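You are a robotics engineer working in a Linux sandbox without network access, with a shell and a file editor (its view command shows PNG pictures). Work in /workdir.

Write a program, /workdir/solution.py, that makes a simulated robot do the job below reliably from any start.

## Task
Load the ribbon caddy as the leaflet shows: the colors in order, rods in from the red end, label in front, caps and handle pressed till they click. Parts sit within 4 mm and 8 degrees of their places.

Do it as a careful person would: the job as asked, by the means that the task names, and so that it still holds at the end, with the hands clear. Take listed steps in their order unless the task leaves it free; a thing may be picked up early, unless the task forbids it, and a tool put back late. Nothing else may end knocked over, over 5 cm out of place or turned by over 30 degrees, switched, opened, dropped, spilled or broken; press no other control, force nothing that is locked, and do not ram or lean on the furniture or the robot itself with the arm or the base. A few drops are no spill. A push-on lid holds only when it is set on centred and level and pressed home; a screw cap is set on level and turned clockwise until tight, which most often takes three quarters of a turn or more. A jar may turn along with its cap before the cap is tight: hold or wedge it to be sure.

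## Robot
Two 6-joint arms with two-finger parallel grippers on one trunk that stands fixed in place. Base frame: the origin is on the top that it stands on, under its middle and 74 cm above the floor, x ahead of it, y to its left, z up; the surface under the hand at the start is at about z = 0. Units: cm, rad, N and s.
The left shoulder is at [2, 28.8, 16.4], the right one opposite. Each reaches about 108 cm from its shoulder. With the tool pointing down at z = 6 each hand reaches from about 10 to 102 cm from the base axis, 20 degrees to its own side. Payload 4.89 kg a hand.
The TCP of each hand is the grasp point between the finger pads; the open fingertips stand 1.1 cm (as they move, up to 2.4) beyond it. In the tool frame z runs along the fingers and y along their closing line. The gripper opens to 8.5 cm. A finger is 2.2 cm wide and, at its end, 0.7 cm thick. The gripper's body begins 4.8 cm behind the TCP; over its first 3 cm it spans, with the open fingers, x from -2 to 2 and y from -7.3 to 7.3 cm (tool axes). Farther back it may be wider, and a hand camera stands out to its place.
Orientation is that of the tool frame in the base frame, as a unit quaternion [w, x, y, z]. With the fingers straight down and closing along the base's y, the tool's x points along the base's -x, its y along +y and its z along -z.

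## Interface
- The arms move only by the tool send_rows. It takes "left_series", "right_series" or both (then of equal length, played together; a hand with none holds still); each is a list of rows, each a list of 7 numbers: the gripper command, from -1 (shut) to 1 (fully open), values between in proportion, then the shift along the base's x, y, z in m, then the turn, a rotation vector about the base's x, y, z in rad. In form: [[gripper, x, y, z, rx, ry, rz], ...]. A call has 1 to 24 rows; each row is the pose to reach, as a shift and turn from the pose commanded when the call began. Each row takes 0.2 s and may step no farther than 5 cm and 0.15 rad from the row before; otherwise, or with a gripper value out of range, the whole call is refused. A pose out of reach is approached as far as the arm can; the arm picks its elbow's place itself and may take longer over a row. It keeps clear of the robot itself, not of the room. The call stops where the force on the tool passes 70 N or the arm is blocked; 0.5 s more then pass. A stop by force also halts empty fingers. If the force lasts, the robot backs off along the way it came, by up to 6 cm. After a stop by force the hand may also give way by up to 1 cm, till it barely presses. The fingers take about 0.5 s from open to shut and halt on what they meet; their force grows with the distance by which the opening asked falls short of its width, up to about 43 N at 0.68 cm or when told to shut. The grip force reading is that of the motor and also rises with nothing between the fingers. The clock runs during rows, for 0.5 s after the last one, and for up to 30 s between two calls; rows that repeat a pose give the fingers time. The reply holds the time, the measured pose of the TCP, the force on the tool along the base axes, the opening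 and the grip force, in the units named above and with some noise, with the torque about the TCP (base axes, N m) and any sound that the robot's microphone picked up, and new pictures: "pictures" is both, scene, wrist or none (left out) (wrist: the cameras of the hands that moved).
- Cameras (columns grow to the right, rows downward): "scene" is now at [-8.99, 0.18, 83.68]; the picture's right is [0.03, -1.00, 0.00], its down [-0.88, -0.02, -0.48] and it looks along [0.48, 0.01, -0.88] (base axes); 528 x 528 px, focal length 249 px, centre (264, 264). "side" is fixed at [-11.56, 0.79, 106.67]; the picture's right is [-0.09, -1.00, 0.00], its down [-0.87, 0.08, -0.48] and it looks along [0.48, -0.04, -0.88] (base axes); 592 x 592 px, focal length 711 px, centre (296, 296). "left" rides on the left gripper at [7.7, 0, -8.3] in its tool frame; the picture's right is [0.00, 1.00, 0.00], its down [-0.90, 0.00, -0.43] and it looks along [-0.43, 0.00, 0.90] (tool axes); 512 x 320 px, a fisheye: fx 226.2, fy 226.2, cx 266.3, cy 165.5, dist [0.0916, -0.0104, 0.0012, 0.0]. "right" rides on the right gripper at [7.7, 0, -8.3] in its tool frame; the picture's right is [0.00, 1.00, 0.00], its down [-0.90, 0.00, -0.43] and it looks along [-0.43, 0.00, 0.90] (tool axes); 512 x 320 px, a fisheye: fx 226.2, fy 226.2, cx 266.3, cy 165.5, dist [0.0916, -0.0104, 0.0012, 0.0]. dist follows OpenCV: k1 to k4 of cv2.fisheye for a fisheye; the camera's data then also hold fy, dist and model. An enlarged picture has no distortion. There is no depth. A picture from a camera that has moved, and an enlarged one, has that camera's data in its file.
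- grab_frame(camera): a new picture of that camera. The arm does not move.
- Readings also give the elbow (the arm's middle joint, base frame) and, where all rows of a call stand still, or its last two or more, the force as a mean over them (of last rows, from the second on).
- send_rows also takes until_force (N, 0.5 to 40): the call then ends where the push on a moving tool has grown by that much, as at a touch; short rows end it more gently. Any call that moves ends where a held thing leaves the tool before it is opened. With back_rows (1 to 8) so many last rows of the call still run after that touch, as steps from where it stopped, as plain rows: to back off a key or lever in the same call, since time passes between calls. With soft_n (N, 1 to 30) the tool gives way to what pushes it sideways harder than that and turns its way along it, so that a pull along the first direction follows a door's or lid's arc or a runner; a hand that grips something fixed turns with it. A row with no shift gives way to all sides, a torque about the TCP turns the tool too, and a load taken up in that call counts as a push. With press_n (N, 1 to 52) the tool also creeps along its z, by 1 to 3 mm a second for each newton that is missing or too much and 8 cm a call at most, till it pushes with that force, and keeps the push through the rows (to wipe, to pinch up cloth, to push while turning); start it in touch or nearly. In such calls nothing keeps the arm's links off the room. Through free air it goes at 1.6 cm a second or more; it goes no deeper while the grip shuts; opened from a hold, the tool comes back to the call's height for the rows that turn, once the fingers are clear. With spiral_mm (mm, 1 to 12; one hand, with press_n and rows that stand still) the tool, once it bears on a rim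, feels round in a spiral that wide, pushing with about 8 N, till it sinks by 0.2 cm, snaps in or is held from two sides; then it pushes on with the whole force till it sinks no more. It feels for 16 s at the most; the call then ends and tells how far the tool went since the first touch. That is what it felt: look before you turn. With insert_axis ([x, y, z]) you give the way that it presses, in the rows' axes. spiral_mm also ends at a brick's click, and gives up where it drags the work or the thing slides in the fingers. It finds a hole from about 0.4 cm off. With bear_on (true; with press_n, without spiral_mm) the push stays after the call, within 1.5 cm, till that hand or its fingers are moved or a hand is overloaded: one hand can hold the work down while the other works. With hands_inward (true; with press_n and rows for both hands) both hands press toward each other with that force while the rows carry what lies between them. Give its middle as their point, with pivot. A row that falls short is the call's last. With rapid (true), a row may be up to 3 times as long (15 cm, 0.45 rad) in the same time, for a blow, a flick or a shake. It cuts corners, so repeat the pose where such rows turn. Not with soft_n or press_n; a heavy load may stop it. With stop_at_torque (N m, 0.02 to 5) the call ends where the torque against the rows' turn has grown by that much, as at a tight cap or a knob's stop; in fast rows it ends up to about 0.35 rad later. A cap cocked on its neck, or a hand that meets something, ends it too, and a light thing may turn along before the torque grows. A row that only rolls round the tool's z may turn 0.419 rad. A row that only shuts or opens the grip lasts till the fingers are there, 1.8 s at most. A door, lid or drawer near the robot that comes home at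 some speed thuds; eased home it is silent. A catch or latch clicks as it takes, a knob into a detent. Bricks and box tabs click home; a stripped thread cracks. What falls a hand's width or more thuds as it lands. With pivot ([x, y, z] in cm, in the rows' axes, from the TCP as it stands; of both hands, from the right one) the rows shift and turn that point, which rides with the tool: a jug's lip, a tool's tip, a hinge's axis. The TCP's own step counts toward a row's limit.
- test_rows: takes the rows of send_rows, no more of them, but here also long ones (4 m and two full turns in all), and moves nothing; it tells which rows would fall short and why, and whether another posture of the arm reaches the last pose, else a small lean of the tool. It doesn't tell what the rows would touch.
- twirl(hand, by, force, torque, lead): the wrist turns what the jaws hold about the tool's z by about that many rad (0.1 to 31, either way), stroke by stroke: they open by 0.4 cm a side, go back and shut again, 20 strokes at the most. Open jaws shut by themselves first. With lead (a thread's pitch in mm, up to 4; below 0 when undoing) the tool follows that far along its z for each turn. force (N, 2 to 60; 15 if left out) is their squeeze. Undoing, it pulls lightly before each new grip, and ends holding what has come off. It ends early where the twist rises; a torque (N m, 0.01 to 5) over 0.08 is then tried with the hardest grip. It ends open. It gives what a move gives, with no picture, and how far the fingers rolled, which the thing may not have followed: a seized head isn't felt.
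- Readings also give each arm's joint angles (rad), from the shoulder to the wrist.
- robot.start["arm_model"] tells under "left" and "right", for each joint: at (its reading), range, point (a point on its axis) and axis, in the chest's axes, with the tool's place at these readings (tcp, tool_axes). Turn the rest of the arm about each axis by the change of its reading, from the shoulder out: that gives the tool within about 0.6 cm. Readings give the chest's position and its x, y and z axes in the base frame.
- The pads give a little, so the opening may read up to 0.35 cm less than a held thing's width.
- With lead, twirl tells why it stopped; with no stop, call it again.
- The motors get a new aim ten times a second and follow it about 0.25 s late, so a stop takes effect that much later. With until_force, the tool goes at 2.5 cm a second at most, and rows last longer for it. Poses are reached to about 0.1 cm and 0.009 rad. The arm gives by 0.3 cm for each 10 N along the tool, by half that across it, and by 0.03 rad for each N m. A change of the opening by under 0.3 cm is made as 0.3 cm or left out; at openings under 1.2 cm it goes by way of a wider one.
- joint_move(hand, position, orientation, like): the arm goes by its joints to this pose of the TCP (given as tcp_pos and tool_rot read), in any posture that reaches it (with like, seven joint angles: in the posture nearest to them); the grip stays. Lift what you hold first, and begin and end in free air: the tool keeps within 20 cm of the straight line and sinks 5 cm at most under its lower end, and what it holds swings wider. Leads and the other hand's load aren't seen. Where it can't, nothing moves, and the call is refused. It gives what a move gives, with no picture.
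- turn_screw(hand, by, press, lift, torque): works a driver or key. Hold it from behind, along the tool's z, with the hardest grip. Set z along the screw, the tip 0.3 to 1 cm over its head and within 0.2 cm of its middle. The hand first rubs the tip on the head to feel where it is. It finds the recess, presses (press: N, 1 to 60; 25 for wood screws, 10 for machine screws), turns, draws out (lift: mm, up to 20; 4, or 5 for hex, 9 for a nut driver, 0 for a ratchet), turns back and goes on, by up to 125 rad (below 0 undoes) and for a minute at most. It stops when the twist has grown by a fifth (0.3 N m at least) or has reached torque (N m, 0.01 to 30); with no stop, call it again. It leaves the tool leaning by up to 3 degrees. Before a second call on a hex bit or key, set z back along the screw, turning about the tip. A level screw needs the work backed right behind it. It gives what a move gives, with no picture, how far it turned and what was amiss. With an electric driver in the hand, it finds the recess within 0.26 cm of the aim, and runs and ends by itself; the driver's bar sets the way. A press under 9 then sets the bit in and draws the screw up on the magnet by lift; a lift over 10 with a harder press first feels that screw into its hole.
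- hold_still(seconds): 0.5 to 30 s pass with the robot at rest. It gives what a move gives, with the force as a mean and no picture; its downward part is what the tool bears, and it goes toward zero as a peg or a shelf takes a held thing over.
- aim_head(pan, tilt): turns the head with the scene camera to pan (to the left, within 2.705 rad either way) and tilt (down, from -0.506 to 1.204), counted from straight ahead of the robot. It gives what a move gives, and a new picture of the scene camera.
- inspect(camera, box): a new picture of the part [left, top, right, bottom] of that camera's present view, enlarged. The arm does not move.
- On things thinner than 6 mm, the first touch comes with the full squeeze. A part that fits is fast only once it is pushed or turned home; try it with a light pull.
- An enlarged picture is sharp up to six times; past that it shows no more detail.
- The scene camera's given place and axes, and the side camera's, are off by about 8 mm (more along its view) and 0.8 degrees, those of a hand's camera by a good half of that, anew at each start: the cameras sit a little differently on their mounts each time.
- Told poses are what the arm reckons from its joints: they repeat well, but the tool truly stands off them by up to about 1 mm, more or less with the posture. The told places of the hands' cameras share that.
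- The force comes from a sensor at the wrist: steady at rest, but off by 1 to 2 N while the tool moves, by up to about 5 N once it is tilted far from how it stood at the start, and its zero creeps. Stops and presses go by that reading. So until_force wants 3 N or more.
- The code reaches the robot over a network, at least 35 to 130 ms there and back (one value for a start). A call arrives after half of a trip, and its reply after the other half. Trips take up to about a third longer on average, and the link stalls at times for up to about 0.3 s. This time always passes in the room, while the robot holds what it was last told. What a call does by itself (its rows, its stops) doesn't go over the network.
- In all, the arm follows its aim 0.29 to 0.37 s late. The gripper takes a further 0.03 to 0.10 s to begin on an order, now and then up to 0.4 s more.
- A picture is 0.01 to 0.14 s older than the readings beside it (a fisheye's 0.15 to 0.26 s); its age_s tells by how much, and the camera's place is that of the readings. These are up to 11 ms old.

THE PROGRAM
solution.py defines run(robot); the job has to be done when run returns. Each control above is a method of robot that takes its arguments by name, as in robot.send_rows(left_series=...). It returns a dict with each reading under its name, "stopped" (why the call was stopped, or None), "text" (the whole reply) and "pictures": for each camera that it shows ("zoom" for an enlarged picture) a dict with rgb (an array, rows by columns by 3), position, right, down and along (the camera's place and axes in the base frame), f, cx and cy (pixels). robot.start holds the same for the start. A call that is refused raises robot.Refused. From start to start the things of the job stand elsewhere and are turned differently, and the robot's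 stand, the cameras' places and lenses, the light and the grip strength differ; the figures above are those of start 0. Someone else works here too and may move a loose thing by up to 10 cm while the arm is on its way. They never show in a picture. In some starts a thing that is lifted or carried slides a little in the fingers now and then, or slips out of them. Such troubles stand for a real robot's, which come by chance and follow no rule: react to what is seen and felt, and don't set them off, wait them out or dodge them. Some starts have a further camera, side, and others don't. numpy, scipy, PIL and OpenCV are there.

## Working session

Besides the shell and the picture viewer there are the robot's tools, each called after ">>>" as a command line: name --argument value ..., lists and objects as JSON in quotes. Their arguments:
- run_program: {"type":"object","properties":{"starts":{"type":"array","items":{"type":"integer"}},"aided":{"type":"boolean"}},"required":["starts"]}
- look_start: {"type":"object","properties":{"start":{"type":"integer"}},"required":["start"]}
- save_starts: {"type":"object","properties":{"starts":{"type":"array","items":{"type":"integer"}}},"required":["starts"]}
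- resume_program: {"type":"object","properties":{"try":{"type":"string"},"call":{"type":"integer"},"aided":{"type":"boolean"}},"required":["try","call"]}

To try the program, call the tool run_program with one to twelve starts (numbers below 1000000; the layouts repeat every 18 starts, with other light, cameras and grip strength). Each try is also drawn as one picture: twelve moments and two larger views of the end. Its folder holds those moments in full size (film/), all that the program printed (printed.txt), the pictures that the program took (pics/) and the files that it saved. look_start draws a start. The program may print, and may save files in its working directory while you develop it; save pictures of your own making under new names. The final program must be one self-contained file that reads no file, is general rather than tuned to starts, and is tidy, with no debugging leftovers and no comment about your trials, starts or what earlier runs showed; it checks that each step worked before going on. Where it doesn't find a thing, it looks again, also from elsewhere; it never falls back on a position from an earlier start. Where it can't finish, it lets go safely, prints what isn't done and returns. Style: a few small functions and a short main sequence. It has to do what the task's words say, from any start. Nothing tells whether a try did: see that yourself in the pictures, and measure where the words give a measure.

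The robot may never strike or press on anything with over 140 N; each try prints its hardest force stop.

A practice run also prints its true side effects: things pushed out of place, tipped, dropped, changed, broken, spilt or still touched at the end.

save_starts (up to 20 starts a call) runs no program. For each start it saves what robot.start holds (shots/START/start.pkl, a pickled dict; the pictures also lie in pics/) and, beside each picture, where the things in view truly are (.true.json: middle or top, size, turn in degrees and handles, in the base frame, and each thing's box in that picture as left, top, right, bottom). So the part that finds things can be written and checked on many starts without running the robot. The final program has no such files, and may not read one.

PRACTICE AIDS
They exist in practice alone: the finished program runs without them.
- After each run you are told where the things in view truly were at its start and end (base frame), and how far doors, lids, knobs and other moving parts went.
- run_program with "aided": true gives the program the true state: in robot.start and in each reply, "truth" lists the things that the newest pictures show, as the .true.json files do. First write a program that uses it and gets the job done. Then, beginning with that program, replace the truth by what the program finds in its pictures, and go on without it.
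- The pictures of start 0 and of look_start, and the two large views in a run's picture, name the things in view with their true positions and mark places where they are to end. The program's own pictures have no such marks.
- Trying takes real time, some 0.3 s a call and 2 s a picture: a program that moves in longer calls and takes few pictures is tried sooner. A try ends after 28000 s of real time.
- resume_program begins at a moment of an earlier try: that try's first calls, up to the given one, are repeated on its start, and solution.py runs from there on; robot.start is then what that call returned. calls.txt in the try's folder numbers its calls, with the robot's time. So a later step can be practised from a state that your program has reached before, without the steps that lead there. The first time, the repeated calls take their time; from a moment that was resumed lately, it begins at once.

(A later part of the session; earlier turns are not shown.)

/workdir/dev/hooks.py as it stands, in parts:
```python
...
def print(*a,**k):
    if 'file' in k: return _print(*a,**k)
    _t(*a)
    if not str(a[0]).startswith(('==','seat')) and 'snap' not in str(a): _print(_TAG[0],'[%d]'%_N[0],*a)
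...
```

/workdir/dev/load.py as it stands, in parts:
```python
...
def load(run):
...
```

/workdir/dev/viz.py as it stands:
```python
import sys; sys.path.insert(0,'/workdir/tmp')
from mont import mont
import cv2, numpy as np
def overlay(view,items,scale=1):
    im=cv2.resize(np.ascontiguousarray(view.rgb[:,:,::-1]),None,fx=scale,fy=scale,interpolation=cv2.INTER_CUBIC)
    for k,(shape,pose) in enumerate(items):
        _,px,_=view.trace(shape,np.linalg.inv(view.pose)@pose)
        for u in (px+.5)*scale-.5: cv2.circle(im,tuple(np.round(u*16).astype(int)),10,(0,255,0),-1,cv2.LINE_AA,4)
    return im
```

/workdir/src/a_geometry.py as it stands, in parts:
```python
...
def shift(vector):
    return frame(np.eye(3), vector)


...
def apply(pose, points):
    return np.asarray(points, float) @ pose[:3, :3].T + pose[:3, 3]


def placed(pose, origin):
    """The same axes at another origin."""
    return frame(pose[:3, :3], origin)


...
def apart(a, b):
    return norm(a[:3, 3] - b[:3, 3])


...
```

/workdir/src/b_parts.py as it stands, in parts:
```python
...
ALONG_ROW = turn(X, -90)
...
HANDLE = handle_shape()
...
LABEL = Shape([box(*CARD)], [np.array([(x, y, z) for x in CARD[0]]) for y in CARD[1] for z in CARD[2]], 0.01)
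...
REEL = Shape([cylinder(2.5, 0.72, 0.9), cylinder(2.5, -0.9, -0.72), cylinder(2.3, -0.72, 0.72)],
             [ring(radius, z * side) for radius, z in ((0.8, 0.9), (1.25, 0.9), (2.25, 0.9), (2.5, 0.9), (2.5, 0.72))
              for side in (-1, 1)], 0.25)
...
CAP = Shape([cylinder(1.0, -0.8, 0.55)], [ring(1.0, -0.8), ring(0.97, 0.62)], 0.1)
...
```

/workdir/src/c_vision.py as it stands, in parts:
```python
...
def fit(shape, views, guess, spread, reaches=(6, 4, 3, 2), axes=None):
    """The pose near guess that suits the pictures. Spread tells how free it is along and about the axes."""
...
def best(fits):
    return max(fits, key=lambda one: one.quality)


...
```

```bash
cd /workdir && cat src/h_reels.py src/i_rods.py src/j_caps.py; cat dev/lab1.py dev/hooks.py
```

```text
# ---------------------------------------------------------------- reels

def rim_grips(hand, pose):
    """The ways to take a lying reel by its rim, the handiest first."""
    way_in = -pose[:3, 2] * np.sign(pose[2, 2])
    choices = [(yaw, lean) for yaw in range(-135, 136, 15) for lean in (0, 15, 30, 45)]
    for yaw, lean in sorted(choices, key=lambda choice: abs(choice[0] - 75) + 12 * choice[1]):
        site = pointing(way_in, attitude(-yaw * hand.side, 0)[:3, 0], pose[:3, 3])
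        yield Grip(pinch(site, lean, 5, 0.6), 5, 6.6)


def hand_over(bench, giver):
    """Passes a reel that is held by its rim to the other hand, which takes it by its faces."""
    reel, taker = giver.load, bench.other(giver)

    def site():
        return pointing(giver.grip[:3, 2] * np.sign(giver.grip[2, 2]), X, giver.grip[:3, 3])

    lean = math.degrees(rotvec(site())[1])
    meetings = [bench.caddy @ shift([x, y * giver.side, z + lean / 7]) @ attitude(-90 * giver.side, 45 - lean / 2)
                for y in (22, 17) for x in (2, 6) for z in (12, 15, 18)]
    poses = [meeting @ inv(site()) for meeting in meetings]
    try:
        bench.travel(giver, *poses, margin=2, onward=-7 * poses[0][:3, 2])
    except NoWay:
        set_down(bench, giver, elsewhere=True)
        raise
    check_load(giver)
    meeting = giver.pose @ site()
    grip = pinch(pointing(meeting[:3, 0], -giver.side * meeting[:3, 1], meeting[:3, 3]), 0, 1.8, -1.0)
    taker.width = 3.6
    bench.travel(taker, grip @ shift(-5 * Z), onward=5 * grip[:3, 2])
    try:
        if taker.push(grip, 6) > 0.4:
            raise Trouble(f"the {taker.name} hand met something on its way to the {reel.name}")
        taker.grasp(reel, giver.pose @ giver.grip, 1.8)
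    except Trouble:
        taker.back_off(5)
        raise
    giver.load = None
    giver.fingers(6.8)
    giver.back_off(7)
    return taker


def seat_reel(bench, reel):
    index = bench.reels.index(reel)
    seat = shift([ROW_X if index < 5 else -ROW_X, (index % 5 - 2) * POCKET_PITCH, ROD_Z])
    hand = take(bench, reel, rim_grips)
    if hand.held_width > 3:
        hand = hand_over(bench, hand)

    def goal(aside=0):
        return hand.caddy @ shift(aside * Y) @ seat @ DOWN @ shift(-hand.grip[:3, 3] * (1, 0, 1))

    bench.travel(hand, shift(6 * Z) @ goal())
    if caddy_moved(hand):
        relocate(bench, hand)
        bench.travel(hand, shift(6 * Z) @ goal())
    check_load(hand)
    hand.move(shift(6 * Z) @ goal(), shift(2.5 * Z) @ goal())
    try:
        feel_in(hand, [shift(0.25 * Z) @ goal(aside) for aside in (0, 0.15, -0.15, 0.3, -0.3, 0)], Z, 0.65, 4, 0.4)
        hand.release(2.5)
    finally:
        hand.lift(6)
    check_seat(hand, reel, REEL, hand.caddy @ seat @ ALONG_ROW)




# ---------------------------------------------------------------- rods

def head_grips(hand, pose):
    """The ways to take a lying rod by its head, so that the camera looks along it."""
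    for roll in (0, -10, 10, -20, 20):
        site = pointing(-Z, -pose[:3, 2], apply(pose, -Z)) @ turn(X, roll)
        yield Grip(pinch(site, 22, 2, 0.95), 2, 2.9)


def on_row(caddy, row, y):
    """Poses on a row's axis with their z along it, rolled more and more away from the robot."""
    origin = caddy @ shift([ROW_X * (1 - 2 * row), y, ROD_Z])
    return [origin @ ALONG_ROW @ turn(Z, roll) for roll in (0, 12, 24, 36)]


def brace(bench, hand, row, y, opening):
    """Sets the fingers' ends against one end of the caddy, to take a push that comes from the other end."""
    touch = inv(ALONG_ROW) @ attitude(-90 * hand.side, 45) @ shift([1.1, 0, -fingertip(opening)])
    hand.width, inward = opening, -2.5 * hand.side * hand.caddy[:3, 1]
    starts = [spot @ touch for spot in on_row(hand.caddy, row, (y + 2.5) * hand.side)]
    hand.push(shift(inward) @ bench.travel(hand, *starts, onward=1.4 * inward), 3)


def sight_rod(hand):
    """Looks along the held rod and corrects where it sits in the hand; gives the caddy's pose in the same view."""
    rod = hand.pose @ hand.grip
    view = hand.look(apply(rod, 6 * Z), 12)
    head = locate(ROD_HEAD, view, rod, 1, depth=0.2)
    tip = locate(ROD_END, view, head.pose @ shift(ROD_TIP * Z), 3)
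    if min(head.quality, tip.quality) < 0.35:
        raise Trouble("the rod is not clear in the hand")
    seen = pointing((tip.pose - head.pose)[:3, 3], -hand.pose[:3, 1], head.pose[:3, 3])
    hand.grip = inv(hand.pose) @ seen
    return fit(CADDY, [view], hand.caddy, [0.2, 0.001, 0.2, 0.0001, 0.0001, 0.0001]).pose


def sight_tip(hand, hole):
    """Looks in through the white wall's hole; gives how far off its axis the rod's even end face stands."""
    view = hand.look(hole[:3, 3], 3)
    hole = locate(HOLE, view, hole, 1).pose
    spots = np.insert(np.stack(np.meshgrid(*[np.arange(-0.45, 0.46, 0.015)] * 2), -1), 2, 0, axis=2)
    pixels = view.pixels(apply(hole @ shift(-1.5 * Z), spots)).astype(np.float32)
    patch = cv2.remap(view.smooth, pixels[..., 0], pixels[..., 1], cv2.INTER_LINEAR)
    mean, square = (cv2.blur(patch ** power, (9, 9)) for power in (1, 2))
    evenness = is_wood(mean ** 2 / view.white) * (norm(spots, axis=2) < 0.42) / ((square - mean ** 2).sum(2) + 3) ** 2
    return hole[:3, :3] @ np.average(spots.reshape(-1, 3), 0, evenness.ravel() + 1e-12)


def thread(hand, watcher, seat, far_hole):
    """Passes the held rod through the red wall, the reels and the white wall, steering by the other camera."""
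    to_tool, way, pivot = inv(hand.grip), hand.grip[:3, 2], seat @ shift((HEAD_HALF + 0.5) * Z)

    def steered(rod, aside):
        """The rod's pose, turned about the red hole so that its tip moves aside."""
        return pivot @ twist([0, 0, 0, *np.cross(Z, aside) / 18]) @ inv(pivot) @ rod

    feel_in(hand, [seat @ shift(aside - 20 * Z) @ to_tool for aside in around(0.25, 2)], way, 0.4, 4, 0.7)
    feel_in(hand, [steered(seat, aside) @ shift(-3 * Z) @ to_tool for aside in around(0.4, 1)], way, 0.3, 6, 0.7)
    for look in range(20):
        offset = sight_tip(watcher, far_hole) @ seat[:3, :3]
        if norm(offset) > 0.12 and look % 4 < 3:
            hand.move(steered(hand.pose @ hand.grip, -offset) @ to_tool)
            continue
        before = hand.pose
        if hand.push(before @ shift(2.9 * way), 6) < 0.7:
            return
        hand.move(before)
    raise Trouble("the rod does not go through the white wall")


def seat_rod(bench, rod):
    hand, helper, row = bench.right, bench.left, sum(other.seated for other in bench.rods)
    relocate(bench, hand)
    take(bench, rod, head_grips, hand)
    hand.grip = pointing(hand.grip[:3, 2], -Y, hand.grip[:3, 3])
    starts = [spot @ inv(hand.grip) for spot in on_row(shift(-1.2 * Z) @ hand.caddy, row, ROD_HOME - 23)]
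    bench.travel(hand, *starts, onward=23 * hand.caddy[:3, 1])
    brace(bench, helper, row, WALL_OUT + 0.05, 3)
    caddy = sight_rod(hand)
    seat = pointing(caddy[:3, 1], (hand.pose @ hand.grip)[:3, 0], on_row(caddy, row, ROD_HOME)[0][:3, 3])
    try:
        thread(hand, helper, seat, on_row(helper.caddy, row, WALL_OUT)[0])
    except Trouble:
        hand.move(seat @ shift(-23 * Z) @ inv(hand.grip), stride=1)
        raise
    finally:
        helper.back_off(5)
    hand.release(2.9)
    hand.back_off(5)
    rod.pose, rod.seated = seat, True




# ---------------------------------------------------------------- caps

def cap_grips(hand, pose):
    """The ways to take a standing cap aslant, so that a quarter turn of the hand lays it level."""
    for yaw in sorted(range(-135, 136, 15), key=lambda yaw: abs(yaw - 30)):
        site = placed(attitude(-yaw * hand.side, 0), pose[:3, 3])
        yield Grip(pinch(site, -50, 2, 0.5), 2, 3.2)


def sight_cap(hand):
    """Looks at the held cap end on and corrects how high it sits between the fingers."""
    cap = hand.pose @ hand.grip
    view = hand.look(cap[:3, 3], 7)
    seen = best(fit(CAP, [view], cap @ shift(offset * Y), [0.03, 0.1, 0.05, 0.01, 0.001, 0.001], (4, 3, 2))
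                for offset in np.arange(-0.72, 0.73, 0.06))
    if seen.quality < 0.33:
        raise Trouble("the cap is not clear in the hand")
    hand.grip = inv(hand.pose) @ seen.pose


def slip_on(bench, hand, row):
    """Puts the held cap on a rod's end; gives the pose of that end."""
    hand.grip = pointing(hand.grip[:3, 2], Y, hand.grip[:3, 3])
    stubs = on_row(shift(-0.07 * Z) @ hand.caddy, row, ROD_HOME + ROD_TIP)
    aloft = shift([0, -2.7, 2.5]) @ inv(hand.grip)
    stub = bench.travel(hand, *(stub @ aloft for stub in stubs), onward=(0, -2, -2.7)) @ inv(aloft)
    stub = locate(ROD_STUB, hand.look(stub[:3, 3], 4), stub, 0.25).pose
    hand.move(stub @ shift(2 * Z) @ inv(hand.grip))
    try:
        sight_cap(hand)
        goals = [stub @ shift(aside) @ inv(hand.grip) for aside in around(0.2, 2)]
        feel_in(hand, goals[:13], -hand.grip[:3, 2], 0.2, 4, 0.6)
    except Trouble:
        hand.move(stub @ shift(2.5 * Z) @ inv(hand.grip))
        if hand.reading("opening") > 1:
            set_down(bench, hand)
        raise
    return stub


def seat_cap(bench, cap):
    hand, helper, row = bench.left, bench.right, sum(other.seated for other in bench.caps)
    relocate(bench, hand)
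    take(bench, cap, cap_grips, hand)
    brace(bench, helper, row, WALL_OUT + 1.65, 0)
    clicks, stub = bench.clicks, slip_on(bench, hand, row)
    ways = {hand: -stub[:3, 2], helper: stub[:3, 2]}
    press(bench, ways, 26)
    hand.release(3)
    hand.back_off(4)
    check_seat(hand, cap, CAP, stub)
    if bench.clicks == clicks:
        brace(bench, hand, row, WALL_OUT + 1.9, 0)
        press(bench, ways, 40)
        hand.back_off(4)
    helper.back_off(4)
    if bench.clicks == clicks:
        print("Not done: a cap is on, but it did not click.")


def run(robot):
    b=_bench(robot,'030_start0','label'); h=b.right
    try:
        for x in b.hands: x.white=np.array([200,190,175.])
        relocate(b,h)
        survey(b,apply(b.caddy,[-11.4,-17.5,2]),[LABELS])
        take(b,b.label,label_grips,h)
        seat = h.caddy @ shift([SLOT_X, 0, 2.9]) @ turn(Z, 0 if (h.pose @ h.grip)[1, 1] > 0 else 180)
        b.travel(h, seat @ shift(4 * Z) @ inv(h.grip))
        g0=h.grip; check_load(h,.003); print('grip',(h.grip-g0)[:3,3],np.degrees(rotvec(h.grip@inv(g0))))
        for off in ([0,0],[.2,0],[0,.25],[-.2,-.2],[.12,.12],[-.3,0]):
            h.move(seat@shift([*off,1.5])@inv(h.grip))
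            t0=b.readings['time_s']
            r=b.call('send_rows',**h.series([h.pose]*3),press_n=6,spiral_mm=4)
            print(off,'t %.1f'%(r['time_s']-t0),(inv(seat)@h.pose@h.grip)[:3,3],r['stopped'],[l for l in r['text'].split('\n') if ':' not in l[:22] or 'feel' in l or 'spiral' in l][:3],h.reading('wrist_force'))
            h.lift(2)
            g0=h.grip; check_load(h,.003); print('   grip',(h.grip-g0)[:3,3],np.degrees(rotvec(h.grip@inv(g0))))
        print(caddy_moved(h))
    finally: _save(b,robot)

# ================= development hooks
import pickle as _pickle, inspect as _inspect, traceback as _tb
_TR=[]; _LOG=[]; _TAG=['']; _N=[0]; _B=[None]
np.set_printoptions(precision=2,suppress=True,linewidth=200)
_look=Camera.look
def _truth(b):
    T=b.readings.get('truth'); return T['things'] if isinstance(T,dict) else T
def _look2(self,point,span,blockers=()):
    v=_look(self,point,span,blockers); b=self.bench
    _LOG.append(dict(tag=_inspect.stack()[1].function,step=_TAG[0],call=_N[0],cam=self.name,rgb=v.rgb,pose=v.pose,focal=v.focal,centre=v.centre,blockers=[tuple(x) for x in v.blockers],point=np.array(point),
        truth=_truth(b),tools={h.name:h.pose for h in b.hands},grips={h.name:h.grip for h in b.hands},openings={h.name:h.reading('opening') for h in b.hands},caddy=getattr(self,'caddy',None),time=b.readings['time_s'],corr=self.correction,white=self.white))
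    return v
Camera.look=_look2
_call=Bench.call
def _call2(self,control,**k):
    _N[0]+=1; _B[0]=self
    r=_call(self,control,**k)
    if control=='test_rows' and 'fall short' in r['text']:
        h=self.left if 'left_series' in k else self.right
        _TR.append(dict(call=_N[0],hand=h.name,q=h.reading('joint angles'),pose=h.pose,rows=list(k.values())[0],text=r['text'],other=self.other(h).reading('joint angles')))
    snd=[(a,r[a]) for a in r if 'sound' in a or 'heard' in a]
    if snd: print('  [%d] sound'%_N[0],snd)
    if r.get('stopped') and 'as much as' not in r['stopped']: print('  [%d] stopped'%_N[0],r['stopped'])
    return r
Bench.call=_call2
def _state(b):
    return dict(caddy=b.caddy,fixtures=[tuple(x) for x in b.fixtures],parts=[(p.pose,p.place,p.seated) for p in b.parts],call=_N[0],
        hands=[dict(correction=h.correction,white=h.white,caddy=h.caddy,width=h.width,grip=h.grip,held_width=h.held_width,picked_at=h.picked_at,mount=h.mount,load=b.parts.index(h.load) if h.load else None) for h in b.hands])
_STATES={}
def _mark(b,name):
    _TAG[0]=name; _STATES[name]=_state(b); print('== %s call %d t %.0f'%(name,_N[0],b.readings['time_s']))
def _save(b,robot):
    st={k:v for k,v in b.robot.start.items()}
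    _pickle.dump(dict(views=_LOG,tests=_TR,caddy=b.caddy,states=_STATES,start=st,truth=_truth(b)),open('log.pkl','wb'))
def _wrap(name,after):
    f=globals()[name]
    def g(*a,**k):
        r=f(*a,**k); after(r,*a,**k); return r
    globals()[name]=g
_OUT=open('trace.txt','w')
def _t(*a): print('[%d]'%_N[0],*a,file=_OUT,flush=True)
_cl=check_load
def check_load(hand,*a,**k):
    g=hand.grip; r=_cl(hand,*a,**k); _t('load',hand.name,'moved',(hand.grip-g)[:3,3],np.degrees(rotvec(hand.grip@inv(g))),'at',hand.grip[:3,3]); return r
_sc=sight_cap
def sight_cap(hand):
    g=hand.grip; _sc(hand); _t('load cap moved',(hand.grip-g)[:3,3])
_push=Hand.push
def _push2(self,goal,*a,**k):
    r=_push(self,goal,*a,**k); _t('push',self.name,_inspect.stack()[1].function,'left %.2f'%r,'F',np.array(self.reading('wrist_force'))); return r
Hand.push=_push2
_wrap('refit_caddy',lambda r,v,g:_t('caddy %.2f'%r.quality,(r.pose-g)[:3,3],'%.2f'%np.degrees(rotvec(r.pose@inv(g))[2])))
_wrap('sight_tip',lambda r,*a:_t('tip',r))
_wrap('locate',lambda r,s,v,g,*a,**k:_t('locate',[n for n,x in globals().items() if x is s][0],'%.2f'%r.quality,(r.pose-g)[:3,3]))
_wrap('take_stock',lambda r,b:_t('missing',[p.name for p in b.parts if p.pose is None]))
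_print=print
def print(*a,**k):
    if 'file' in k: return _print(*a,**k)
    _t(*a)
    if not str(a[0]).startswith(('==','seat')) and 'snap' not in str(a): _print(_TAG[0],'[%d]'%_N[0],*a)
_persist=persist
def persist(b,step,*a):
    _mark(b,(a[0].name+(str(b.parts.index(a[0])%2) if a[0].name in('rod','cap') else '')) if a else 'stock'); return _persist(b,step,*a)
_run=run
def run(robot):
    try: _run(robot)
    finally: _mark(_B[0],'end'); _save(_B[0],robot); _print('clicks',_B[0].clicks)

_RESUME=None
def _bench(robot,run,name):
    """restore the state of an earlier run"""
    L=_pickle.load(open('/workdir/runs/%s/log.pkl'%run,'rb')); now=dict(robot.start)
    class R:
        start=L['start']
        def __getattr__(s,a): return getattr(robot,a)
    b=Bench(R()); b.readings.update(now); S=L['states'][name]
    b.caddy=S['caddy']; b.fixtures=[Solid(*x) for x in S['fixtures']]
    for p,(a,c,d) in zip(b.parts,S['parts']): p.pose,p.place,p.seated=a,c,d
    for h,s in zip(b.hands,S['hands']):
        for k,v in s.items(): setattr(h,k,v if k!='load' or v is None else b.parts[v])
    _N[0]=S['call']; return b
```

```bash
cd /workdir && cat src/b_parts.py src/e_parts.py
```

```text
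# ---------------------------------------------------------------- the kit

MAT_TOP = 0.8
WALL_IN, WALL_OUT, WALL_TOP = 8.85, 9.85, 6.2
POST_TOP, NOTCH_FLOOR = 11.4, 10.0
ROW_X, ROD_Z, POCKET_PITCH = 3.8, 4.6, 3.3
SLOT_X, SLOT_TOP = -7.8, 2.4
HEAD_HALF, ROD_TIP = 0.8, 21.6
ROD_HOME = -WALL_OUT - HEAD_HALF
ALONG_ROW = turn(X, -90)

# The leaflet's rows, each from the red end to the white one.
BACK_ROW = ("black", "yellow", "green", "blue", "purple")
FRONT_ROW = ("brown", "orange", "red", "pink", "white")


def caddy_shape():
    half = [(7.2, 1.8), (7.2, WALL_TOP), (1.6, WALL_TOP), (1.6, POST_TOP), (0.58, POST_TOP),
            (0.43, POST_TOP - 0.15), (0.43, NOTCH_FLOOR)]
    profile = half + [(-x, z) for x, z in reversed(half)]
    holder = ((-8.4, -7.2), (-3.4, 3.4), (MAT_TOP, SLOT_TOP))
    solids = [box((-7.2, 7.2), (-WALL_OUT, WALL_OUT), (MAT_TOP, 1.8)), box(*holder)]
    edges = box_edges(*holder)
    edges += [np.array([(SLOT_X + x, y, SLOT_TOP) for y in (-2.85, 2.85)]) for x in (-0.15, 0.15)]
    for side in (-1, 1):
        wall = (side * WALL_IN, side * WALL_OUT)
        solids += [box((-7.2, 7.2), wall, (1.7, WALL_TOP)), box((-1.6, 1.6), wall, (6, NOTCH_FLOOR)),
                   box((0.43, 1.6), wall, (9.8, POST_TOP)), box((-1.6, -0.43), wall, (9.8, POST_TOP)),
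                   box((side * 1.6, side * 6), (-8.7, 8.7), (1.7, 3.1))]
        edges += prism(profile, *wall)
        edges += [apply(shift([x, y, ROD_Z]) @ ALONG_ROW, ring(0.5, 0)) for x in (-ROW_X, ROW_X) for y in wall]
    return Shape(solids, edges, 0.4)


def handle_shape():
    """Only the ends of the handle have edges sharp enough to measure by."""
    edges = []
    for end in (-1, 1):
        edges += box_edges((-0.4, 0.4), (8.75 * end, WALL_OUT * end), (-0.7, 0.7))[1:]
        edges += [np.array([(x, y * end, z) for y in (6.7, 8.5)]) for x in (-0.81, 0.81) for z in (-0.5, 0.5)]
        edges += [np.array([(x, 8.72 * end, z) for x in (-0.6, 0.6)]) for z in (-0.55, 0.55)]
    return Shape([box((-0.81, 0.81), (-8.72, 8.72), (-0.55, 0.55)),
                  box((-0.4, 0.4), (-WALL_OUT, WALL_OUT), (-0.7, 0.7))], edges, 0.06)


CADDY = caddy_shape()
HANDLE = handle_shape()
CARD, CARD_STAND = ((-0.1, 0.1), (-2.8, 2.8), (-1.7, 1.7)), ((-0.9, 0.9), (-3.4, 3.4), (-2, -0.8))
LABEL = Shape([box(*CARD)], [np.array([(x, y, z) for x in CARD[0]]) for y in CARD[1] for z in CARD[2]], 0.01)
STANDING_LABEL = Shape([box(*CARD), box(*CARD_STAND)], box_edges(*CARD) + box_edges(*CARD_STAND), 0.15)
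REEL = Shape([cylinder(2.5, 0.72, 0.9), cylinder(2.5, -0.9, -0.72), cylinder(2.3, -0.72, 0.72)],
             [ring(radius, z * side) for radius, z in ((0.8, 0.9), (1.25, 0.9), (2.25, 0.9), (2.5, 0.9), (2.5, 0.72))
              for side in (-1, 1)], 0.25)
ROD = Shape([cylinder(1.0, -0.5, HEAD_HALF), cylinder(0.4, HEAD_HALF, ROD_TIP - 0.3)],
            [ring(0.72, -HEAD_HALF), ring(1.0, -0.5), ring(1.0, HEAD_HALF), ring(0.25, ROD_TIP)], 0.15)
ROD_HEAD = Shape(ROD.solids[:1], [ring(0.72, -HEAD_HALF), ring(1.0, -0.5), ring(1.0, HEAD_HALF)], 0.1)
ROD_END = Shape([cylinder(0.39, -4, -0.3)], [ring(0.39, -0.3)], 0.05)
ROD_STUB = Shape([cylinder(0.39, -1, -0.3)], [ring(0.39, -0.3), ring(0.27, 0)], 0.04)
HOLE = Shape([], [ring(0.5, 0)], 0.04)
CAP = Shape([cylinder(1.0, -0.8, 0.55)], [ring(1.0, -0.8), ring(0.97, 0.62)], 0.1)
LEAFLET = Shape([box((0.1, 12), (-21, 21), (0, 30))], prism([(0, 0), (0, 30)], -21, 21), 1.0)
WALLS = [box((35, 60), (-150, 150), (0, 150)), box((-100, 60), (65.5, 90), (0, 150))]
MAST = box((-12, 6), (-4, 4), (0, 100))


def fingertip(opening):
    """How far the fingertips stand beyond the TCP."""
    return 1.06 + 5.715 * (math.sqrt(1 - ((opening / 2 - 0.53) / 5.715) ** 2) - 0.759)


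def gripper(opening):
    """The hand in the tool frame: pads, fingers, knuckles, body, wrist and camera."""
    tip, pad = fingertip(opening), opening / 2
    spans = [((-2, 2), (-5.6 - pad * 0.4, 5.6 + pad * 0.4), (-7.8, -4.8)), ((-3.6, 3.6), (-3.9, 3.9), (-17, -7.8)),
             ((-6, 6), (-6, 6), (-31, -17)), ((6, 10.5), (-2, 2), (-12, -7.6))]
    for side in (-1, 1):
        spans += [((-width, width), (side * pad, side * (pad + thickness)), z)
                  for width, thickness, z in ((1.1, 0.7, (tip - 3.75, tip)), (1.1, 1.2, (tip - 4.6, tip - 1.3)),
                                              (1.75, 3.2, (-4.8, tip - 4.5)))]
    return [box(*span) for span in spans]


def pinch(site, lean, width, depth):
    """The tool's pose for gripping at a site whose z is the way in, y the closing line and x the camera's side.

    The hand leans toward its camera by lean degrees, and its pads reach depth beyond the site's origin.
    """
    sine, cosine = math.sin(math.radians(lean)), math.cos(math.radians(lean))
    x = (1.1 - depth * abs(sine)) * np.clip(lean / 45, -1, 1)
    z = fingertip(width) + (1.1 * abs(sine) - depth - x * sine) / cosine
    return site @ turn(Y, -lean) @ shift([-x, 0, -z])


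# ---------------------------------------------------------------- telling the parts apart

Kind = namedtuple("Kind", "shape bare rests top span spread identify stands")

# Each ribbon's colour as a share of the white of its reel's hub.
RIBBONS = {"black": (0.38, 0.39, 0.43), "yellow": (1.0, 0.92, 0.44), "green": (0.49, 0.75, 0.55),
           "blue": (0.47, 0.69, 1.0), "purple": (0.65, 0.52, 0.88), "brown": (0.62, 0.5, 0.45),
           "orange": (1.02, 0.67, 0.46), "red": (0.89, 0.4, 0.49), "pink": (1.05, 0.78, 0.92),
           "white": (1.05, 1.07, 1.12)}


def is_pale(colour):
    return colour[2] / colour[0] > 0.8


def is_wood(colour):
    return (colour[..., 1] > 0.66 * colour[..., 0]) & (colour[..., 2] < 0.8 * colour[..., 0])


def name_reel(view, pose):
    face = math.copysign(0.9, apply(inv(pose), view.pose[:3, 3])[2])
    band, hub, bore = (view.colour(apply(pose, ring(radius, face))) for radius in (1.75, 1.03, 0.4))
    misses = {colour: norm(np.log(band / hub / shares)) for colour, shares in RIBBONS.items()}
    colour = min(misses, key=misses.get)
    return misses[colour] < 0.25 and is_pale(hub) and bore[2] < 0.8 * hub[2] and f"{colour} reel"


def name_cap(view, pose):
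    top, around = view.colour(apply(pose, ring(0.4, 0.6))), view.colour(apply(placed(SAME, pose[:3, 3]), ring(1.8, 0)))
    return is_pale(top) and top[2] > 1.25 * around[2] and "cap"


def name_rod(view, pose):
    head, shaft = view.colour(apply(pose, ring(0.3, 0))), view.colour(apply(pose, np.linspace(2 * Z, 20 * Z)))
    return head[1] < 0.64 * head[0] and is_wood(shaft) and "rod"


def name_handle(view, pose):
    strips = [np.linspace([x, 0, 0.55], [x, end, 0.55]) for x in (-0.42, 0.42) for end in (-8, 8)]
    return all(is_wood(view.colour(apply(pose, strip))) for strip in strips) and "handle"


def name_label(view, pose):
    side = math.copysign(0.6, apply(inv(pose), view.pose[:3, 3])[0])
    edge, stand = (view.colour(apply(pose, np.linspace([x, -2.5, z], [x, 2.5, z]))) for x, z in ((0, 1.7), (side, -0.8)))
    shares = stand / edge
    return is_pale(edge) and shares[2] < 0.9 * shares[0] and shares[2] < 0.9 and "label"


def spun(pose, period, pitch):
    return [turn(Z, degrees) @ pose for degrees in np.arange(0, period, pitch)]


REELS = Kind(REEL, REEL, [shift(1.7 * Z), *spun(shift(1.5 * Z) @ turn(X, 14), 360, 45)], 2.5, 14,
             [0.5, 0.5, 0.4, 0.15, 0.15, 0.001], name_reel, [])
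CAPS = Kind(CAP, CAP, [shift(1.6 * Z)], 2.2, 10, [0.5, 0.5, 0.05, 0.01, 0.01, 0.001], name_cap, [])
RODS = Kind(ROD, ROD, spun(shift(2.4 * Z) @ ALONG_ROW @ shift(-10 * Z), 360, 3), 2.4, 30,
            [0.5, 0.1, 0.5, 0.01, 0.03, 0.001], name_rod, [box((-0.9, 0.9), (-0.3, 1.6), (4, 17))])
HANDLES = Kind(HANDLE, HANDLE, spun(shift(1.5 * Z), 180, 3), 2.2, 28,
               [0.5, 0.5, 0.4, 0.001, 0.001, 0.03], name_handle, [])
LABELS = Kind(STANDING_LABEL, LABEL, spun(shift(2.8 * Z), 180, 6), 3.5, 14,
              [0.5, 0.5, 0.1, 0.01, 0.02, 0.05], name_label, [])


class Part:
    """A part of the kit. Its pose is None while it is held or lost; place is where to look for it first."""

    def __init__(self, name, kind):
        self.name, self.kind, self.pose, self.place, self.seated = name, kind, None, None, False


def sightings(view, kind, centre, radius, count):
    """The names and poses of the parts of a kind that lie within radius of a point, the clearest first."""
    origin = shift([*centre[:2], 0])
    scale = np.clip(1.5 * norm(view.pose[:3, 3] - centre) / view.focal, 0.04, 0.1)
    roughs = scan(kind.shape, view, [origin @ rest for rest in kind.rests], radius, scale, count,
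                  origin @ shift(kind.top * Z))
    fits = [best(fit(kind.shape, [view], rough.pose @ shift(nudge * X), kind.spread) for nudge in (0, -0.5, 0.5))
            for rough in roughs if rough.quality > 0.35]
    seen = []
    for pose, quality in sorted(fits, key=lambda one: -one.quality):
        middle = apply(pose, [kind.shape.middle])
        if quality > 0.45 and all(gap(moved(kind.shape.solids, other), middle) > 0.6 for _, other in seen):
            name = kind.identify(view, pose)
            seen += [(name, pose)] if name else []
    return seen
```

```bash
cd /workdir && cat src/c_vision.py; grep -n "^def \|^class " src/a_geometry.py; sed -n '/^def pinch/,/^$/p;/^def gripper/,/^$/p;/^def fingertip/,/^$/p' src/a_geometry.py src/b_parts.py
```

```text
# ---------------------------------------------------------------- seeing

Fit = namedtuple("Fit", "pose quality")


class View:
    """An undistorted picture, the pose of its camera and the solids known to stand in the way."""

    def __init__(self, rgb, pose, focal, centre, blockers=(), white=1):
        self.rgb, self.pose, self.focal, self.centre, self.white = rgb, pose, focal, np.array(centre), white
        self.blockers = [solid for solid in blockers if clearance([solid], pose[:3, 3]) > 2]
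        self.size = np.array(rgb.shape[1::-1])
        self.smooth = cv2.GaussianBlur(np.sqrt(rgb.astype(np.float32) * 255), (0, 0), 0.9)

    def project(self, local):
        """The pixels of points that are given in the camera's frame."""
        return local[..., :2] / np.maximum(local[..., 2:], 0.1) * self.focal + self.centre

    def pixels(self, points):
        return self.project(apply(inv(self.pose), points))

    def ground(self, pixels, height):
        """Where the rays through these pixels meet a level plane."""
        rays = np.insert((pixels - self.centre) / self.focal, 2, 1, axis=-1) @ self.pose[:3, :3].T
        return self.pose[:3, 3] + rays * (height - self.pose[2, 3]) / rays[..., 2:]

    def shows(self, points, margin=3):
        pixels = self.pixels(points)
        inside = ((pixels > margin) & (pixels < self.size - margin)).all(1)
        return inside & ~hidden(self.blockers, points, self.pose[:3, 3])

    def colour(self, points):
        """The median colour at these points as a share of white; not a number where too few of them show."""
        pixels = np.round(self.pixels(points[self.shows(points)])).astype(int)
        if len(pixels) < 0.25 * len(points):
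            return np.full(3, np.nan)
        return (np.median(self.rgb[pixels[:, 1], pixels[:, 0]], axis=0) + 4.0) / self.white

    def facing(self, plane, half, scale):
        """The picture as a camera would take it that faces this plane squarely, in pixels of scale cm."""
        eye = apply(inv(plane), self.pose[:3, 3])
        count = int(2 * half / scale)
        pose = plane @ frame(np.diag([1, -1, -1]), eye)
        centre = count / 2 + np.array([eye[0], -eye[1]]) / scale
        steps = (np.arange(count) - count / 2) * scale
        grid = apply(plane, np.stack([*np.meshgrid(steps, -steps), np.zeros((count, count))], -1))
        source = self.pixels(grid).astype(np.float32)
        shrink = self.focal * scale / norm(eye)
        rgb = cv2.GaussianBlur(self.rgb, (0, 0), 0.4 * shrink) if shrink > 1.2 else self.rgb
        rgb = cv2.remap(rgb, source[..., 0], source[..., 1], cv2.INTER_LINEAR, borderMode=cv2.BORDER_REPLICATE)
        view = View(rgb, pose, eye[2] / scale, centre)
        view.valid = ((source > 0) & (source < self.size - 1)).all(-1)
        return view

    def trace(self, shape, relative):
        """The visible outline of a shape at this pose in the camera's frame: points, pixels and normals."""
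        points, tangents = shape.outline(inv(relative)[:3, 3])
        pixels = self.project(apply(relative, points))
        heading = self.project(apply(relative, points + 0.01 * tangents)) - pixels
        keep = ((pixels > 3) & (pixels < self.size - 3)).all(1)
        keep &= norm(heading, axis=1) > 0.001 * self.focal / norm(relative[:3, 3])
        keep &= ~hidden(self.blockers, apply(self.pose @ relative, points), self.pose[:3, 3])
        return points[keep], pixels[keep], unit(heading[keep])[:, ::-1] * (1, -1)

    def edges_near(self, pixels, normals, reach):
        """How far along each normal the likeliest edge lies, and whether there is one."""
        offsets = np.arange(-reach - 1, reach + 1.01, 0.5)
        profile = 0
        for aside in (-2, 0, 2):
            spots = (pixels + aside * normals[:, ::-1] * (1, -1))[:, None] + normals[:, None] * offsets[:, None]
            spots = spots.astype(np.float32)
            profile += cv2.remap(self.smooth, spots[..., 0], spots[..., 1], cv2.INTER_LINEAR,
                                 borderMode=cv2.BORDER_REPLICATE) / 3
        slope = norm(profile[:, 2:] - profile[:, :-2], axis=2)
        before, here, after, offsets = slope[:, :-2], slope[:, 1:-1], slope[:, 2:], offsets[2:-2]
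        peaks = np.where((here > before) & (here >= after) & (here > 2.5), here, 0)
        choice = np.arange(len(pixels)), (np.minimum(peaks, 25) * np.exp(-(offsets / reach) ** 2)).argmax(1)
        bend = np.minimum(before - 2 * here + after, -1e-6)
        return offsets[choice[1]] + np.clip(0.25 * ((before - after) / bend)[choice], -0.5, 0.5), peaks[choice] > 0

    def edge_field(self):
        """Each pixel's edge direction as a doubled angle, of a length that saturates with the contrast."""
        dx, dy = (cv2.Sobel(self.smooth, cv2.CV_32F, *order, scale=1 / 8) for order in ((1, 0), (0, 1)))
        field = np.stack([(dx * dx - dy * dy).sum(2), (2 * dx * dy).sum(2)], -1)
        return field / ((dx * dx + dy * dy).sum(2, keepdims=True) + 12) * self.valid[..., None]


def scan(shape, view, poses, radius, scale, count=1, plane=None):
    """The best matches for a shape that lies like one of these poses, shifted in a plane by up to radius."""
    plane = shift(poses[0][:3, 3]) if plane is None else plane
    flat = view.facing(plane, radius + 1.2 * norm(shape.points, axis=1).max(), scale)
    field = flat.edge_field()
    reach = int(radius / scale)
    scores = np.full((len(poses), 2 * reach + 1, 2 * reach + 1), -1, np.float32)
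    for score, pose in zip(scores, poses):
        _, pixels, normals = flat.trace(shape, inv(flat.pose) @ pose)
        if len(pixels) < 12:
            continue
        spots = np.round(pixels).astype(int)
        low, size = spots.min(0), np.ptp(spots, axis=0) + 1
        stencil = np.zeros((size[1], size[0], 2), np.float32)
        doubled = np.column_stack([normals[:, 0] ** 2 - normals[:, 1] ** 2, 2 * normals.prod(1)])
        np.add.at(stencil, tuple((spots - low).T[::-1]), doubled / (len(spots) + 20))
        padded = np.pad(field, ((reach, reach), (reach, reach), (0, 0)))
        window = padded[low[1]:low[1] + size[1] + 2 * reach, low[0]:low[0] + size[0] + 2 * reach]
        score[:] = cv2.matchTemplate(window, stencil, cv2.TM_CCORR)
    peaks, found = scores.max(0), []
    for _ in range(count):
        row, column = np.unravel_index(peaks.argmax(), peaks.shape)
        offset = plane[:3, :3] @ [(column - reach) * scale, (reach - row) * scale, 0]
        found.append(Fit(shift(offset) @ poses[scores[:, row, column].argmax()], float(peaks[row, column])))
        cv2.circle(peaks, (int(column), int(row)), int(1.5 / scale), -1, -1)
    return found


def refine(shape, views, relative, spread, reaches):
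    """Adjusts the numbers x until the shape, at relative(x, view) from each camera, lies on the pictures' edges.

    Gives x and the share of the outline that found an edge.
    """
    x, spread = np.zeros(len(spread)), np.array(spread, float)
    for reach in reaches:
        matches, wanted = [], 20
        for view in views:
            points, pixels, normals = view.trace(shape, relative(x * spread, view))
            if len(points):
                offsets, found = view.edges_near(pixels, normals, reach)
                matches.append((view, points[found], (pixels + offsets[:, None] * normals)[found], normals[found]))
                wanted += len(points)

        def misses(x):
            return np.concatenate([[]] + [
                ((view.project(apply(relative(x * spread, view), points)) - targets) * normals).sum(1)
                for view, points, targets, normals in matches])

        def cost(x):
            miss = misses(x) / (0.35 * reach)
            return np.r_[0.7 * np.sign(miss) * np.sqrt(np.log1p(miss ** 2)), x]

        x = least_squares(cost, x, max_nfev=12).x
    return x * spread, np.exp(-(misses(x) / 1.2) ** 2).sum() / wanted


def fit(shape, views, guess, spread, reaches=(6, 4, 3, 2), axes=None):
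    """The pose near guess that suits the pictures. Spread tells how free it is along and about the axes."""
    pivot = placed(guess if axes is None else axes, guess[:3, 3])
    rest = inv(pivot) @ guess
    to_camera = {view: inv(view.pose) @ pivot for view in views}
    x, quality = refine(shape, views, lambda x, view: to_camera[view] @ twist(x) @ rest, spread, reaches)
    return Fit(pivot @ twist(x) @ rest, quality)


def best(fits):
    return max(fits, key=lambda one: one.quality)


def locate(shape, view, guess, radius, depth=0.001):
    """Finds a round shape that is seen roughly end on, within radius of the guess's axis."""
    plane = pointing(guess[:3, 2] * apply(inv(guess), view.pose[:3, 3])[2], guess[:3, 0], guess[:3, 3])
    rough = scan(shape, view, [guess], radius, 0.04, plane=plane)[0].pose
    return fit(shape, [view], rough, [0.2, 0.2, depth, 0.001, 0.001, 0.001], (4, 3, 2))
22:class Trouble(Exception):
26:class NoWay(Trouble):
32:def unit(vector):
36:def frame(axes, origin=(0, 0, 0)):
42:def shift(vector):
46:def turn(axis, degrees):
50:def twist(motion):
55:def rotvec(pose):
59:def apply(pose, points):
63:def placed(pose, origin):
68:def raised(pose, height):
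72:def apart(a, b):
76:def pointing(z, x, origin=(0, 0, 0)):
82:def angle(a, b):
91:def box(x, y, z):
96:def cylinder(radius, z0, z1):
100:def moved(solids, pose):
104:def skin(solids):
114:def clearance(solids, points):
126:def gap(solids, points):
132:def hidden(solids, points, eye):
148:def ring(radius, z):
153:def prism(profile, y0, y1):
159:def box_edges(x, y, z):
163:def along(paths, pitch):
176:class Shape:
def fingertip(opening):
    """How far the fingertips stand beyond the TCP."""
    return 1.06 + 5.715 * (math.sqrt(1 - ((opening / 2 - 0.53) / 5.715) ** 2) - 0.759)

def gripper(opening):
    """The hand in the tool frame: pads, fingers, knuckles, body, wrist and camera."""
    tip, pad = fingertip(opening), opening / 2
    spans = [((-2, 2), (-5.6 - pad * 0.4, 5.6 + pad * 0.4), (-7.8, -4.8)), ((-3.6, 3.6), (-3.9, 3.9), (-17, -7.8)),
             ((-6, 6), (-6, 6), (-31, -17)), ((6, 10.5), (-2, 2), (-12, -7.6))]
    for side in (-1, 1):
        spans += [((-width, width), (side * pad, side * (pad + thickness)), z)
                  for width, thickness, z in ((1.1, 0.7, (tip - 3.75, tip)), (1.1, 1.2, (tip - 4.6, tip - 1.3)),
                                              (1.75, 3.2, (-4.8, tip - 4.5)))]
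    return [box(*span) for span in spans]

def pinch(site, lean, width, depth):
    """The tool's pose for gripping at a site whose z is the way in, y the closing line and x the camera's side.
```

```bash
cd /workdir && cat dev/load.py tmp/sub.py; ls runs | tail -20; cat tmp/hist.py; cat tmp/v.py
```

```text
import sys,pickle,glob,os
sys.path.insert(0,'/workdir/dev'); sys.path.insert(0,'/workdir/tmp')
exec(''.join(open(f).read() for f in sorted(glob.glob('/workdir/src/*.py'))))
from viz import overlay, mont
np.set_printoptions(precision=3,suppress=True,linewidth=200)
def load(run):
    L=pickle.load(open(f'/workdir/runs/{run}/log.pkl','rb'))
    for d in L['views']:
        d['view']=View(d['rgb'],d['pose'],d['focal'],d['centre'],[Solid(*b) for b in d['blockers']])
    W={}
    for d in L['views']:
        if 'white' in d: d['view'].white=d['white']
        elif d['cam']!='scene' and d['tag']!='calibrate' and 'black reel' in L['states']:
            h=d['cam']
            if h not in W:
                S=L['states']['black reel']; corr=S['hands'][h=='right']['correction']
                wall = apply(S['caddy'] @ shift([0, WALL_OUT - 0.5, WALL_TOP]), np.linspace(-6.5 * X, 6.5 * X))
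                W[h]=np.nanmedian([e['view'].colour(apply(e['pose']@inv(e['pose']@corr),wall)) for e in L['views'] if e['tag']=='calibrate' and e['cam']==h],axis=0)
            d['view'].white=W[h]
    return L
def recal(L):
    for h in('left','right'):
        V=[d['view'] for d in L['views'] if d['tag'] in('calibrate','cal') and d['cam']==h]
        if not V: continue
        c,s=solve_mount(V,L['caddy'])
        for d in L['views']:
            if d['cam']==h and d['tag'] not in('calibrate','cal'): d['view'].pose=d['view'].pose@inv(d['corr'])@c
def true_of(d,key):
    return [t for t in (d['truth'] or []) if key in t['name']]
def sub(p,old,new):
    p='/workdir/'+p; s=open(p).read(); assert s.count(old)==1,(p,old,s.count(old)); open(p,'w').write(s.replace(old,new))
def between(p,a,b,new):
    p='/workdir/'+p; s=open(p).read(); i=s.index(a); j=s.index(b,i) if b else len(s); open(p,'w').write(s[:i]+new+s[j:])
022_start0
023_start0
024_start0
025_start0
026_start0
027_start0
028_start0
029_start0
030_start0
031_start0
031_start4
032_start0
032_start1
032_start11
032_start2
032_start3
032_start5
032_start6
032_start7
033_start0
# how the true poses changed from view to view
exec(open('/workdir/dev/load.py').read())
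L=load(sys.argv[1]); lo,hi=(int(sys.argv[2]),int(sys.argv[3])) if len(sys.argv)>2 else (0,9999)
last={}
for i,d in enumerate(L['views']):
    out=[]; seen={}
    for t in d['truth'] or []:
        n=t['name'].replace(' satin reel','').replace('red headed ','').replace('white rod ','').replace('caddy ',''); seen[n]=seen.get(n,0)+1; n+=str(seen[n]) if n in('rod','cap') else ''
        now=(t['centre'],t['tilt'],t['yaw'])
        if n in last and (norm(np.subtract(now[0],last[n][0]))>0.25 or abs(now[1]-last[n][1])>3): out.append('%s %s t%d y%d'%(n,now[0],now[1],now[2]))
        if n not in last or norm(np.subtract(now[0],last[n][0]))>0.25 or abs(now[1]-last[n][1])>3: last[n]=now
    if lo<=d['call']<=hi: print(i,d['call'],d['tag'],d['cam'][0],d['tools'][d['cam']][:3,3].round(1) if d['cam']!='scene' else '',*out[:4])
exec(open('/workdir/dev/load.py').read())
L=load(sys.argv[1]); V=L['views']; idx=eval(sys.argv[2]) if len(sys.argv)>2 else range(len(V))
ims=[]
for i in idx:
    im=cv2.resize(np.ascontiguousarray(V[i]['rgb'][:,:,::-1]),(480,480),interpolation=cv2.INTER_AREA); cv2.putText(im,'%d %s %s'%(i,V[i]['tag'],V[i]['cam']),(4,16),0,.5,(0,255,0),1); ims.append(im)
while len(ims)%3: ims.append(ims[0]*0)
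cv2.imwrite('tmp/a.png',np.vstack([np.hstack(ims[k:k+3]) for k in range(0,len(ims),3)]))
print(len(V),V[0]['rgb'].shape)
```

```bash
cd /workdir && cat > tmp/ev_seat.py <<'E'
exec(open('/workdir/dev/load.py').read())
import multiprocessing as mp
def q(shape,view,seat):
    return best(fit(shape,[view],seat@shift(n),[0.12,0.12,0.12,0.03,0.03,0.001],(4,3,2)) for n in (0*X,)).quality
def q2(shape,view,seat):
    f=best(fit(shape,[view],seat@shift(n*Z),[0.2,0.2,0.2,0.04,0.04,0.001],(6,4,3,2)) for n in (0,-.3,.3)); return '%.2f/%.1f'%(f.quality,apart(f.pose,seat))
def one(run):
    L=load(run); out=[]
    for d in L['views']:
        if d['tag']!='check_seat': continue
        c=d['caddy']; s=d['step']; v=d['view']
        if 'reel' in s:
            seat=placed(c@ALONG_ROW,d['point']); neg=shift(3.3*c[:3,1])@seat
            out.append('%s %s'%(s[:3],q2(REEL,v,seat))+('' if s[:3] in('pur','whi') else ' (%s)'%q2(REEL,v,neg)))
        elif 'cap' in s:
            seat=placed(c@ALONG_ROW,d['point']); neg=shift(-7.6*c[:3,0])@seat
            out.append('%s %s'%(s,q2(CAP,v,seat))+(' (%s)'%q2(CAP,v,neg) if s=='cap0' else ''))
        elif s=='handle': out.append('handle '+q2(HANDLE,v,placed(c,d['point'])))
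        else: out.append('label '+q2(LABEL,v,placed(c,d['point'])))
    return run+' '+'  '.join(out)
if __name__=='__main__':
    for r in mp.Pool(4).map(one,sys.argv[1:]): print(r)
E
python3 tmp/ev_seat.py $(ls runs | grep -E '^03[12]')
```

```text
031_start0 bla 0.73/0.2 (0.36/0.3)  yel 0.72/0.2 (0.41/0.2)  gre 0.74/0.2 (0.41/0.2)  blu 0.73/0.2 (0.28/0.4)  pur 0.72/0.2  bro 0.74/0.2 (0.39/0.3)  ora 0.72/0.2 (0.25/0.4)  red 0.73/0.2 (0.23/0.7)  pin 0.70/0.2 (0.23/0.4)
031_start4 bla 0.69/0.2 (0.22/0.3)  yel 0.71/0.2 (0.28/0.5)  gre 0.72/0.3 (0.29/0.5)  blu 0.71/0.2 (0.25/0.5)  pur 0.73/0.3  bro 0.71/0.2 (0.25/0.3)  ora 0.73/0.3 (0.27/0.4)  red 0.74/0.2 (0.25/0.4)  pin 0.70/0.3 (0.26/0.3)  whi 0.68/0.2  cap0 0.64/0.3 (0.00/0.0)  cap1 0.59/0.3  handle 0.81/0.2
032_start0 bla 0.75/0.2 (0.39/0.2)  yel 0.71/0.2 (0.39/0.3)  gre 0.74/0.2 (0.35/0.2)  blu 0.74/0.2 (0.24/0.4)  pur 0.74/0.2  bro 0.73/0.2 (0.41/0.3)  ora 0.71/0.2 (0.23/0.3)  red 0.73/0.2 (0.25/0.4)  pin 0.69/0.2 (0.23/0.4)  whi 0.67/0.2
032_start1 bla 0.72/0.2 (0.23/0.4)
032_start11 bla 0.71/0.2 (0.21/0.4)
032_start2 bla 0.73/0.2 (0.21/0.3)  yel 0.70/0.2 (0.25/0.3)  gre 0.75/0.2 (0.26/0.4)  blu 0.71/0.2 (0.27/0.7)  pur 0.76/0.2
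032_start3 bla 0.75/0.2 (0.26/0.2)  yel 0.73/0.3 (0.29/0.3)  gre 0.77/0.2 (0.29/0.3)  blu 0.72/0.3 (0.27/0.3)  pur 0.75/0.2  bro 0.73/0.2 (0.25/0.4)  ora 0.73/0.2 (0.25/0.5)  red 0.74/0.2 (0.23/0.4)  pin 0.72/0.2 (0.25/0.4)  whi 0.64/0.3  cap0 0.63/0.1 (0.00/0.0)  cap1 0.65/0.2
032_start5 bla 0.71/0.1 (0.22/0.4)  yel 0.71/0.2 (0.24/0.4)  gre 0.73/0.2 (0.36/0.3)  blu 0.41/0.7 (0.26/0.5)  pur 0.73/0.2  bro 0.73/0.2 (0.24/0.4)  ora 0.73/0.2 (0.25/0.4)  red 0.72/0.2 (0.26/0.4)  pin 0.72/0.1 (0.22/0.4)  whi 0.65/0.2
032_start6 bla 0.72/0.2 (0.39/0.4)  yel 0.73/0.2 (0.24/0.4)  gre 0.74/0.2 (0.22/0.3)  blu 0.74/0.2 (0.30/0.4)  pur 0.74/0.2
032_start7 bla 0.72/0.2 (0.18/0.4)  yel 0.74/0.2 (0.22/0.4)  gre 0.75/0.2 (0.20/0.3)  blu 0.73/0.2 (0.26/0.6)  pur 0.73/0.2  bro 0.75/0.2 (0.28/0.4)  ora 0.73/0.2 (0.26/0.5)  red 0.74/0.2 (0.25/0.4)  pin 0.72/0.3 (0.20/0.4)  whi 0.67/0.2  cap0 0.64/0.1 (0.00/0.0)  cap1 0.60/0.1  handle 0.72/0.1  label 0.53/0.2
```

```bash
cd /workdir && cat > tmp/t1.py <<'E'
exec(open('/workdir/dev/load.py').read())
L=load('032_start5')
for i,d in enumerate(L['views']):
    if d['step'] in('blue reel','purple reel'):
        t=[t for t in d['truth'] if 'blue' in t['name']]
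        print(i,d['call'],d['tag'],d['cam'],[( apply(inv(d['caddy']),x['centre']).round(2),x['tilt'],x['yaw']) for x in t])
E
python3 tmp/t1.py; grep -n -A12 "== blue" runs/032_start5/trace.txt | cut -c1-150
```

```text
37 161 examine left [(array([ 1.16, 17.95,  1.73]), 0, -91.0)]
38 171 regard left [(array([ 5.86, 19.56,  1.73]), 0, -92.0)]
39 174 examine left [(array([ 5.86, 19.56,  1.73]), 0, -92.0)]
40 183 check_load left [(array([ 1.95, 22.15, 12.13]), 45, -114.0)]
41 192 caddy_moved right [(array([ 3.83,  3.26, 10.62]), 90, -180.0)]
42 193 check_load right [(array([ 3.83,  3.26, 10.62]), 90, -180.0)]
43 211 caddy_moved right [(array([ 3.93,  3.36, 10.22]), 90, -179.0)]
44 212 check_load right [(array([ 3.93,  3.36, 10.22]), 90, -179.0)]
45 222 check_seat right [(array([3.93, 3.16, 4.52]), 90, 180.0)]
46 225 examine right [(array([3.93, 3.16, 4.52]), 90, 180.0)]
47 234 check_load right [(array([3.93, 3.16, 4.52]), 90, 180.0)]
48 243 caddy_moved left [(array([3.9 , 3.25, 4.63]), 90, 180.0)]
49 244 check_load left [(array([3.9 , 3.25, 4.63]), 90, 180.0)]
50 250 check_seat left [(array([3.9 , 3.25, 4.63]), 90, 180.0)]
27:[158] == blue reel call 158 t 267
28-[164] push left take left 0.02 F [ 0.   0.2 -0.3]
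29-[168] Trying again: the left hand missed the blue reel.
30-[177] push left take left 0.02 F [-0.2  0.2 -0.1]
31-[183] load left moved [-0.   -0.05 -0.07] [-0.68 -0.06 -0.18] at [-0.02 -0.05  1.5 ]
32-[186] push right hand_over left 0.01 F [-0.4  0.9  0.3]
33-[192] caddy 0.80 [ 0.02 -0.02  0.  ] -0.00
34-[193] load right moved [ 0.2   0.03 -0.37] [-0.11 13.67  0.21] at [0.19 0.03 3.1 ]
35-[196] push right feel_in left 0.86 F [-0.9  0.4  0.6]
36-[198] push right feel_in left 0.92 F [-0.4 -1.6 -0.5]
37-[200] push right feel_in left 0.83 F [-0.3  0.7  0.5]
38-[202] push right feel_in left 0.90 F [-0.5 -1.7  0.8]
39-[204] push right feel_in left 1.21 F [-0.5  1.9 -0.3]
```

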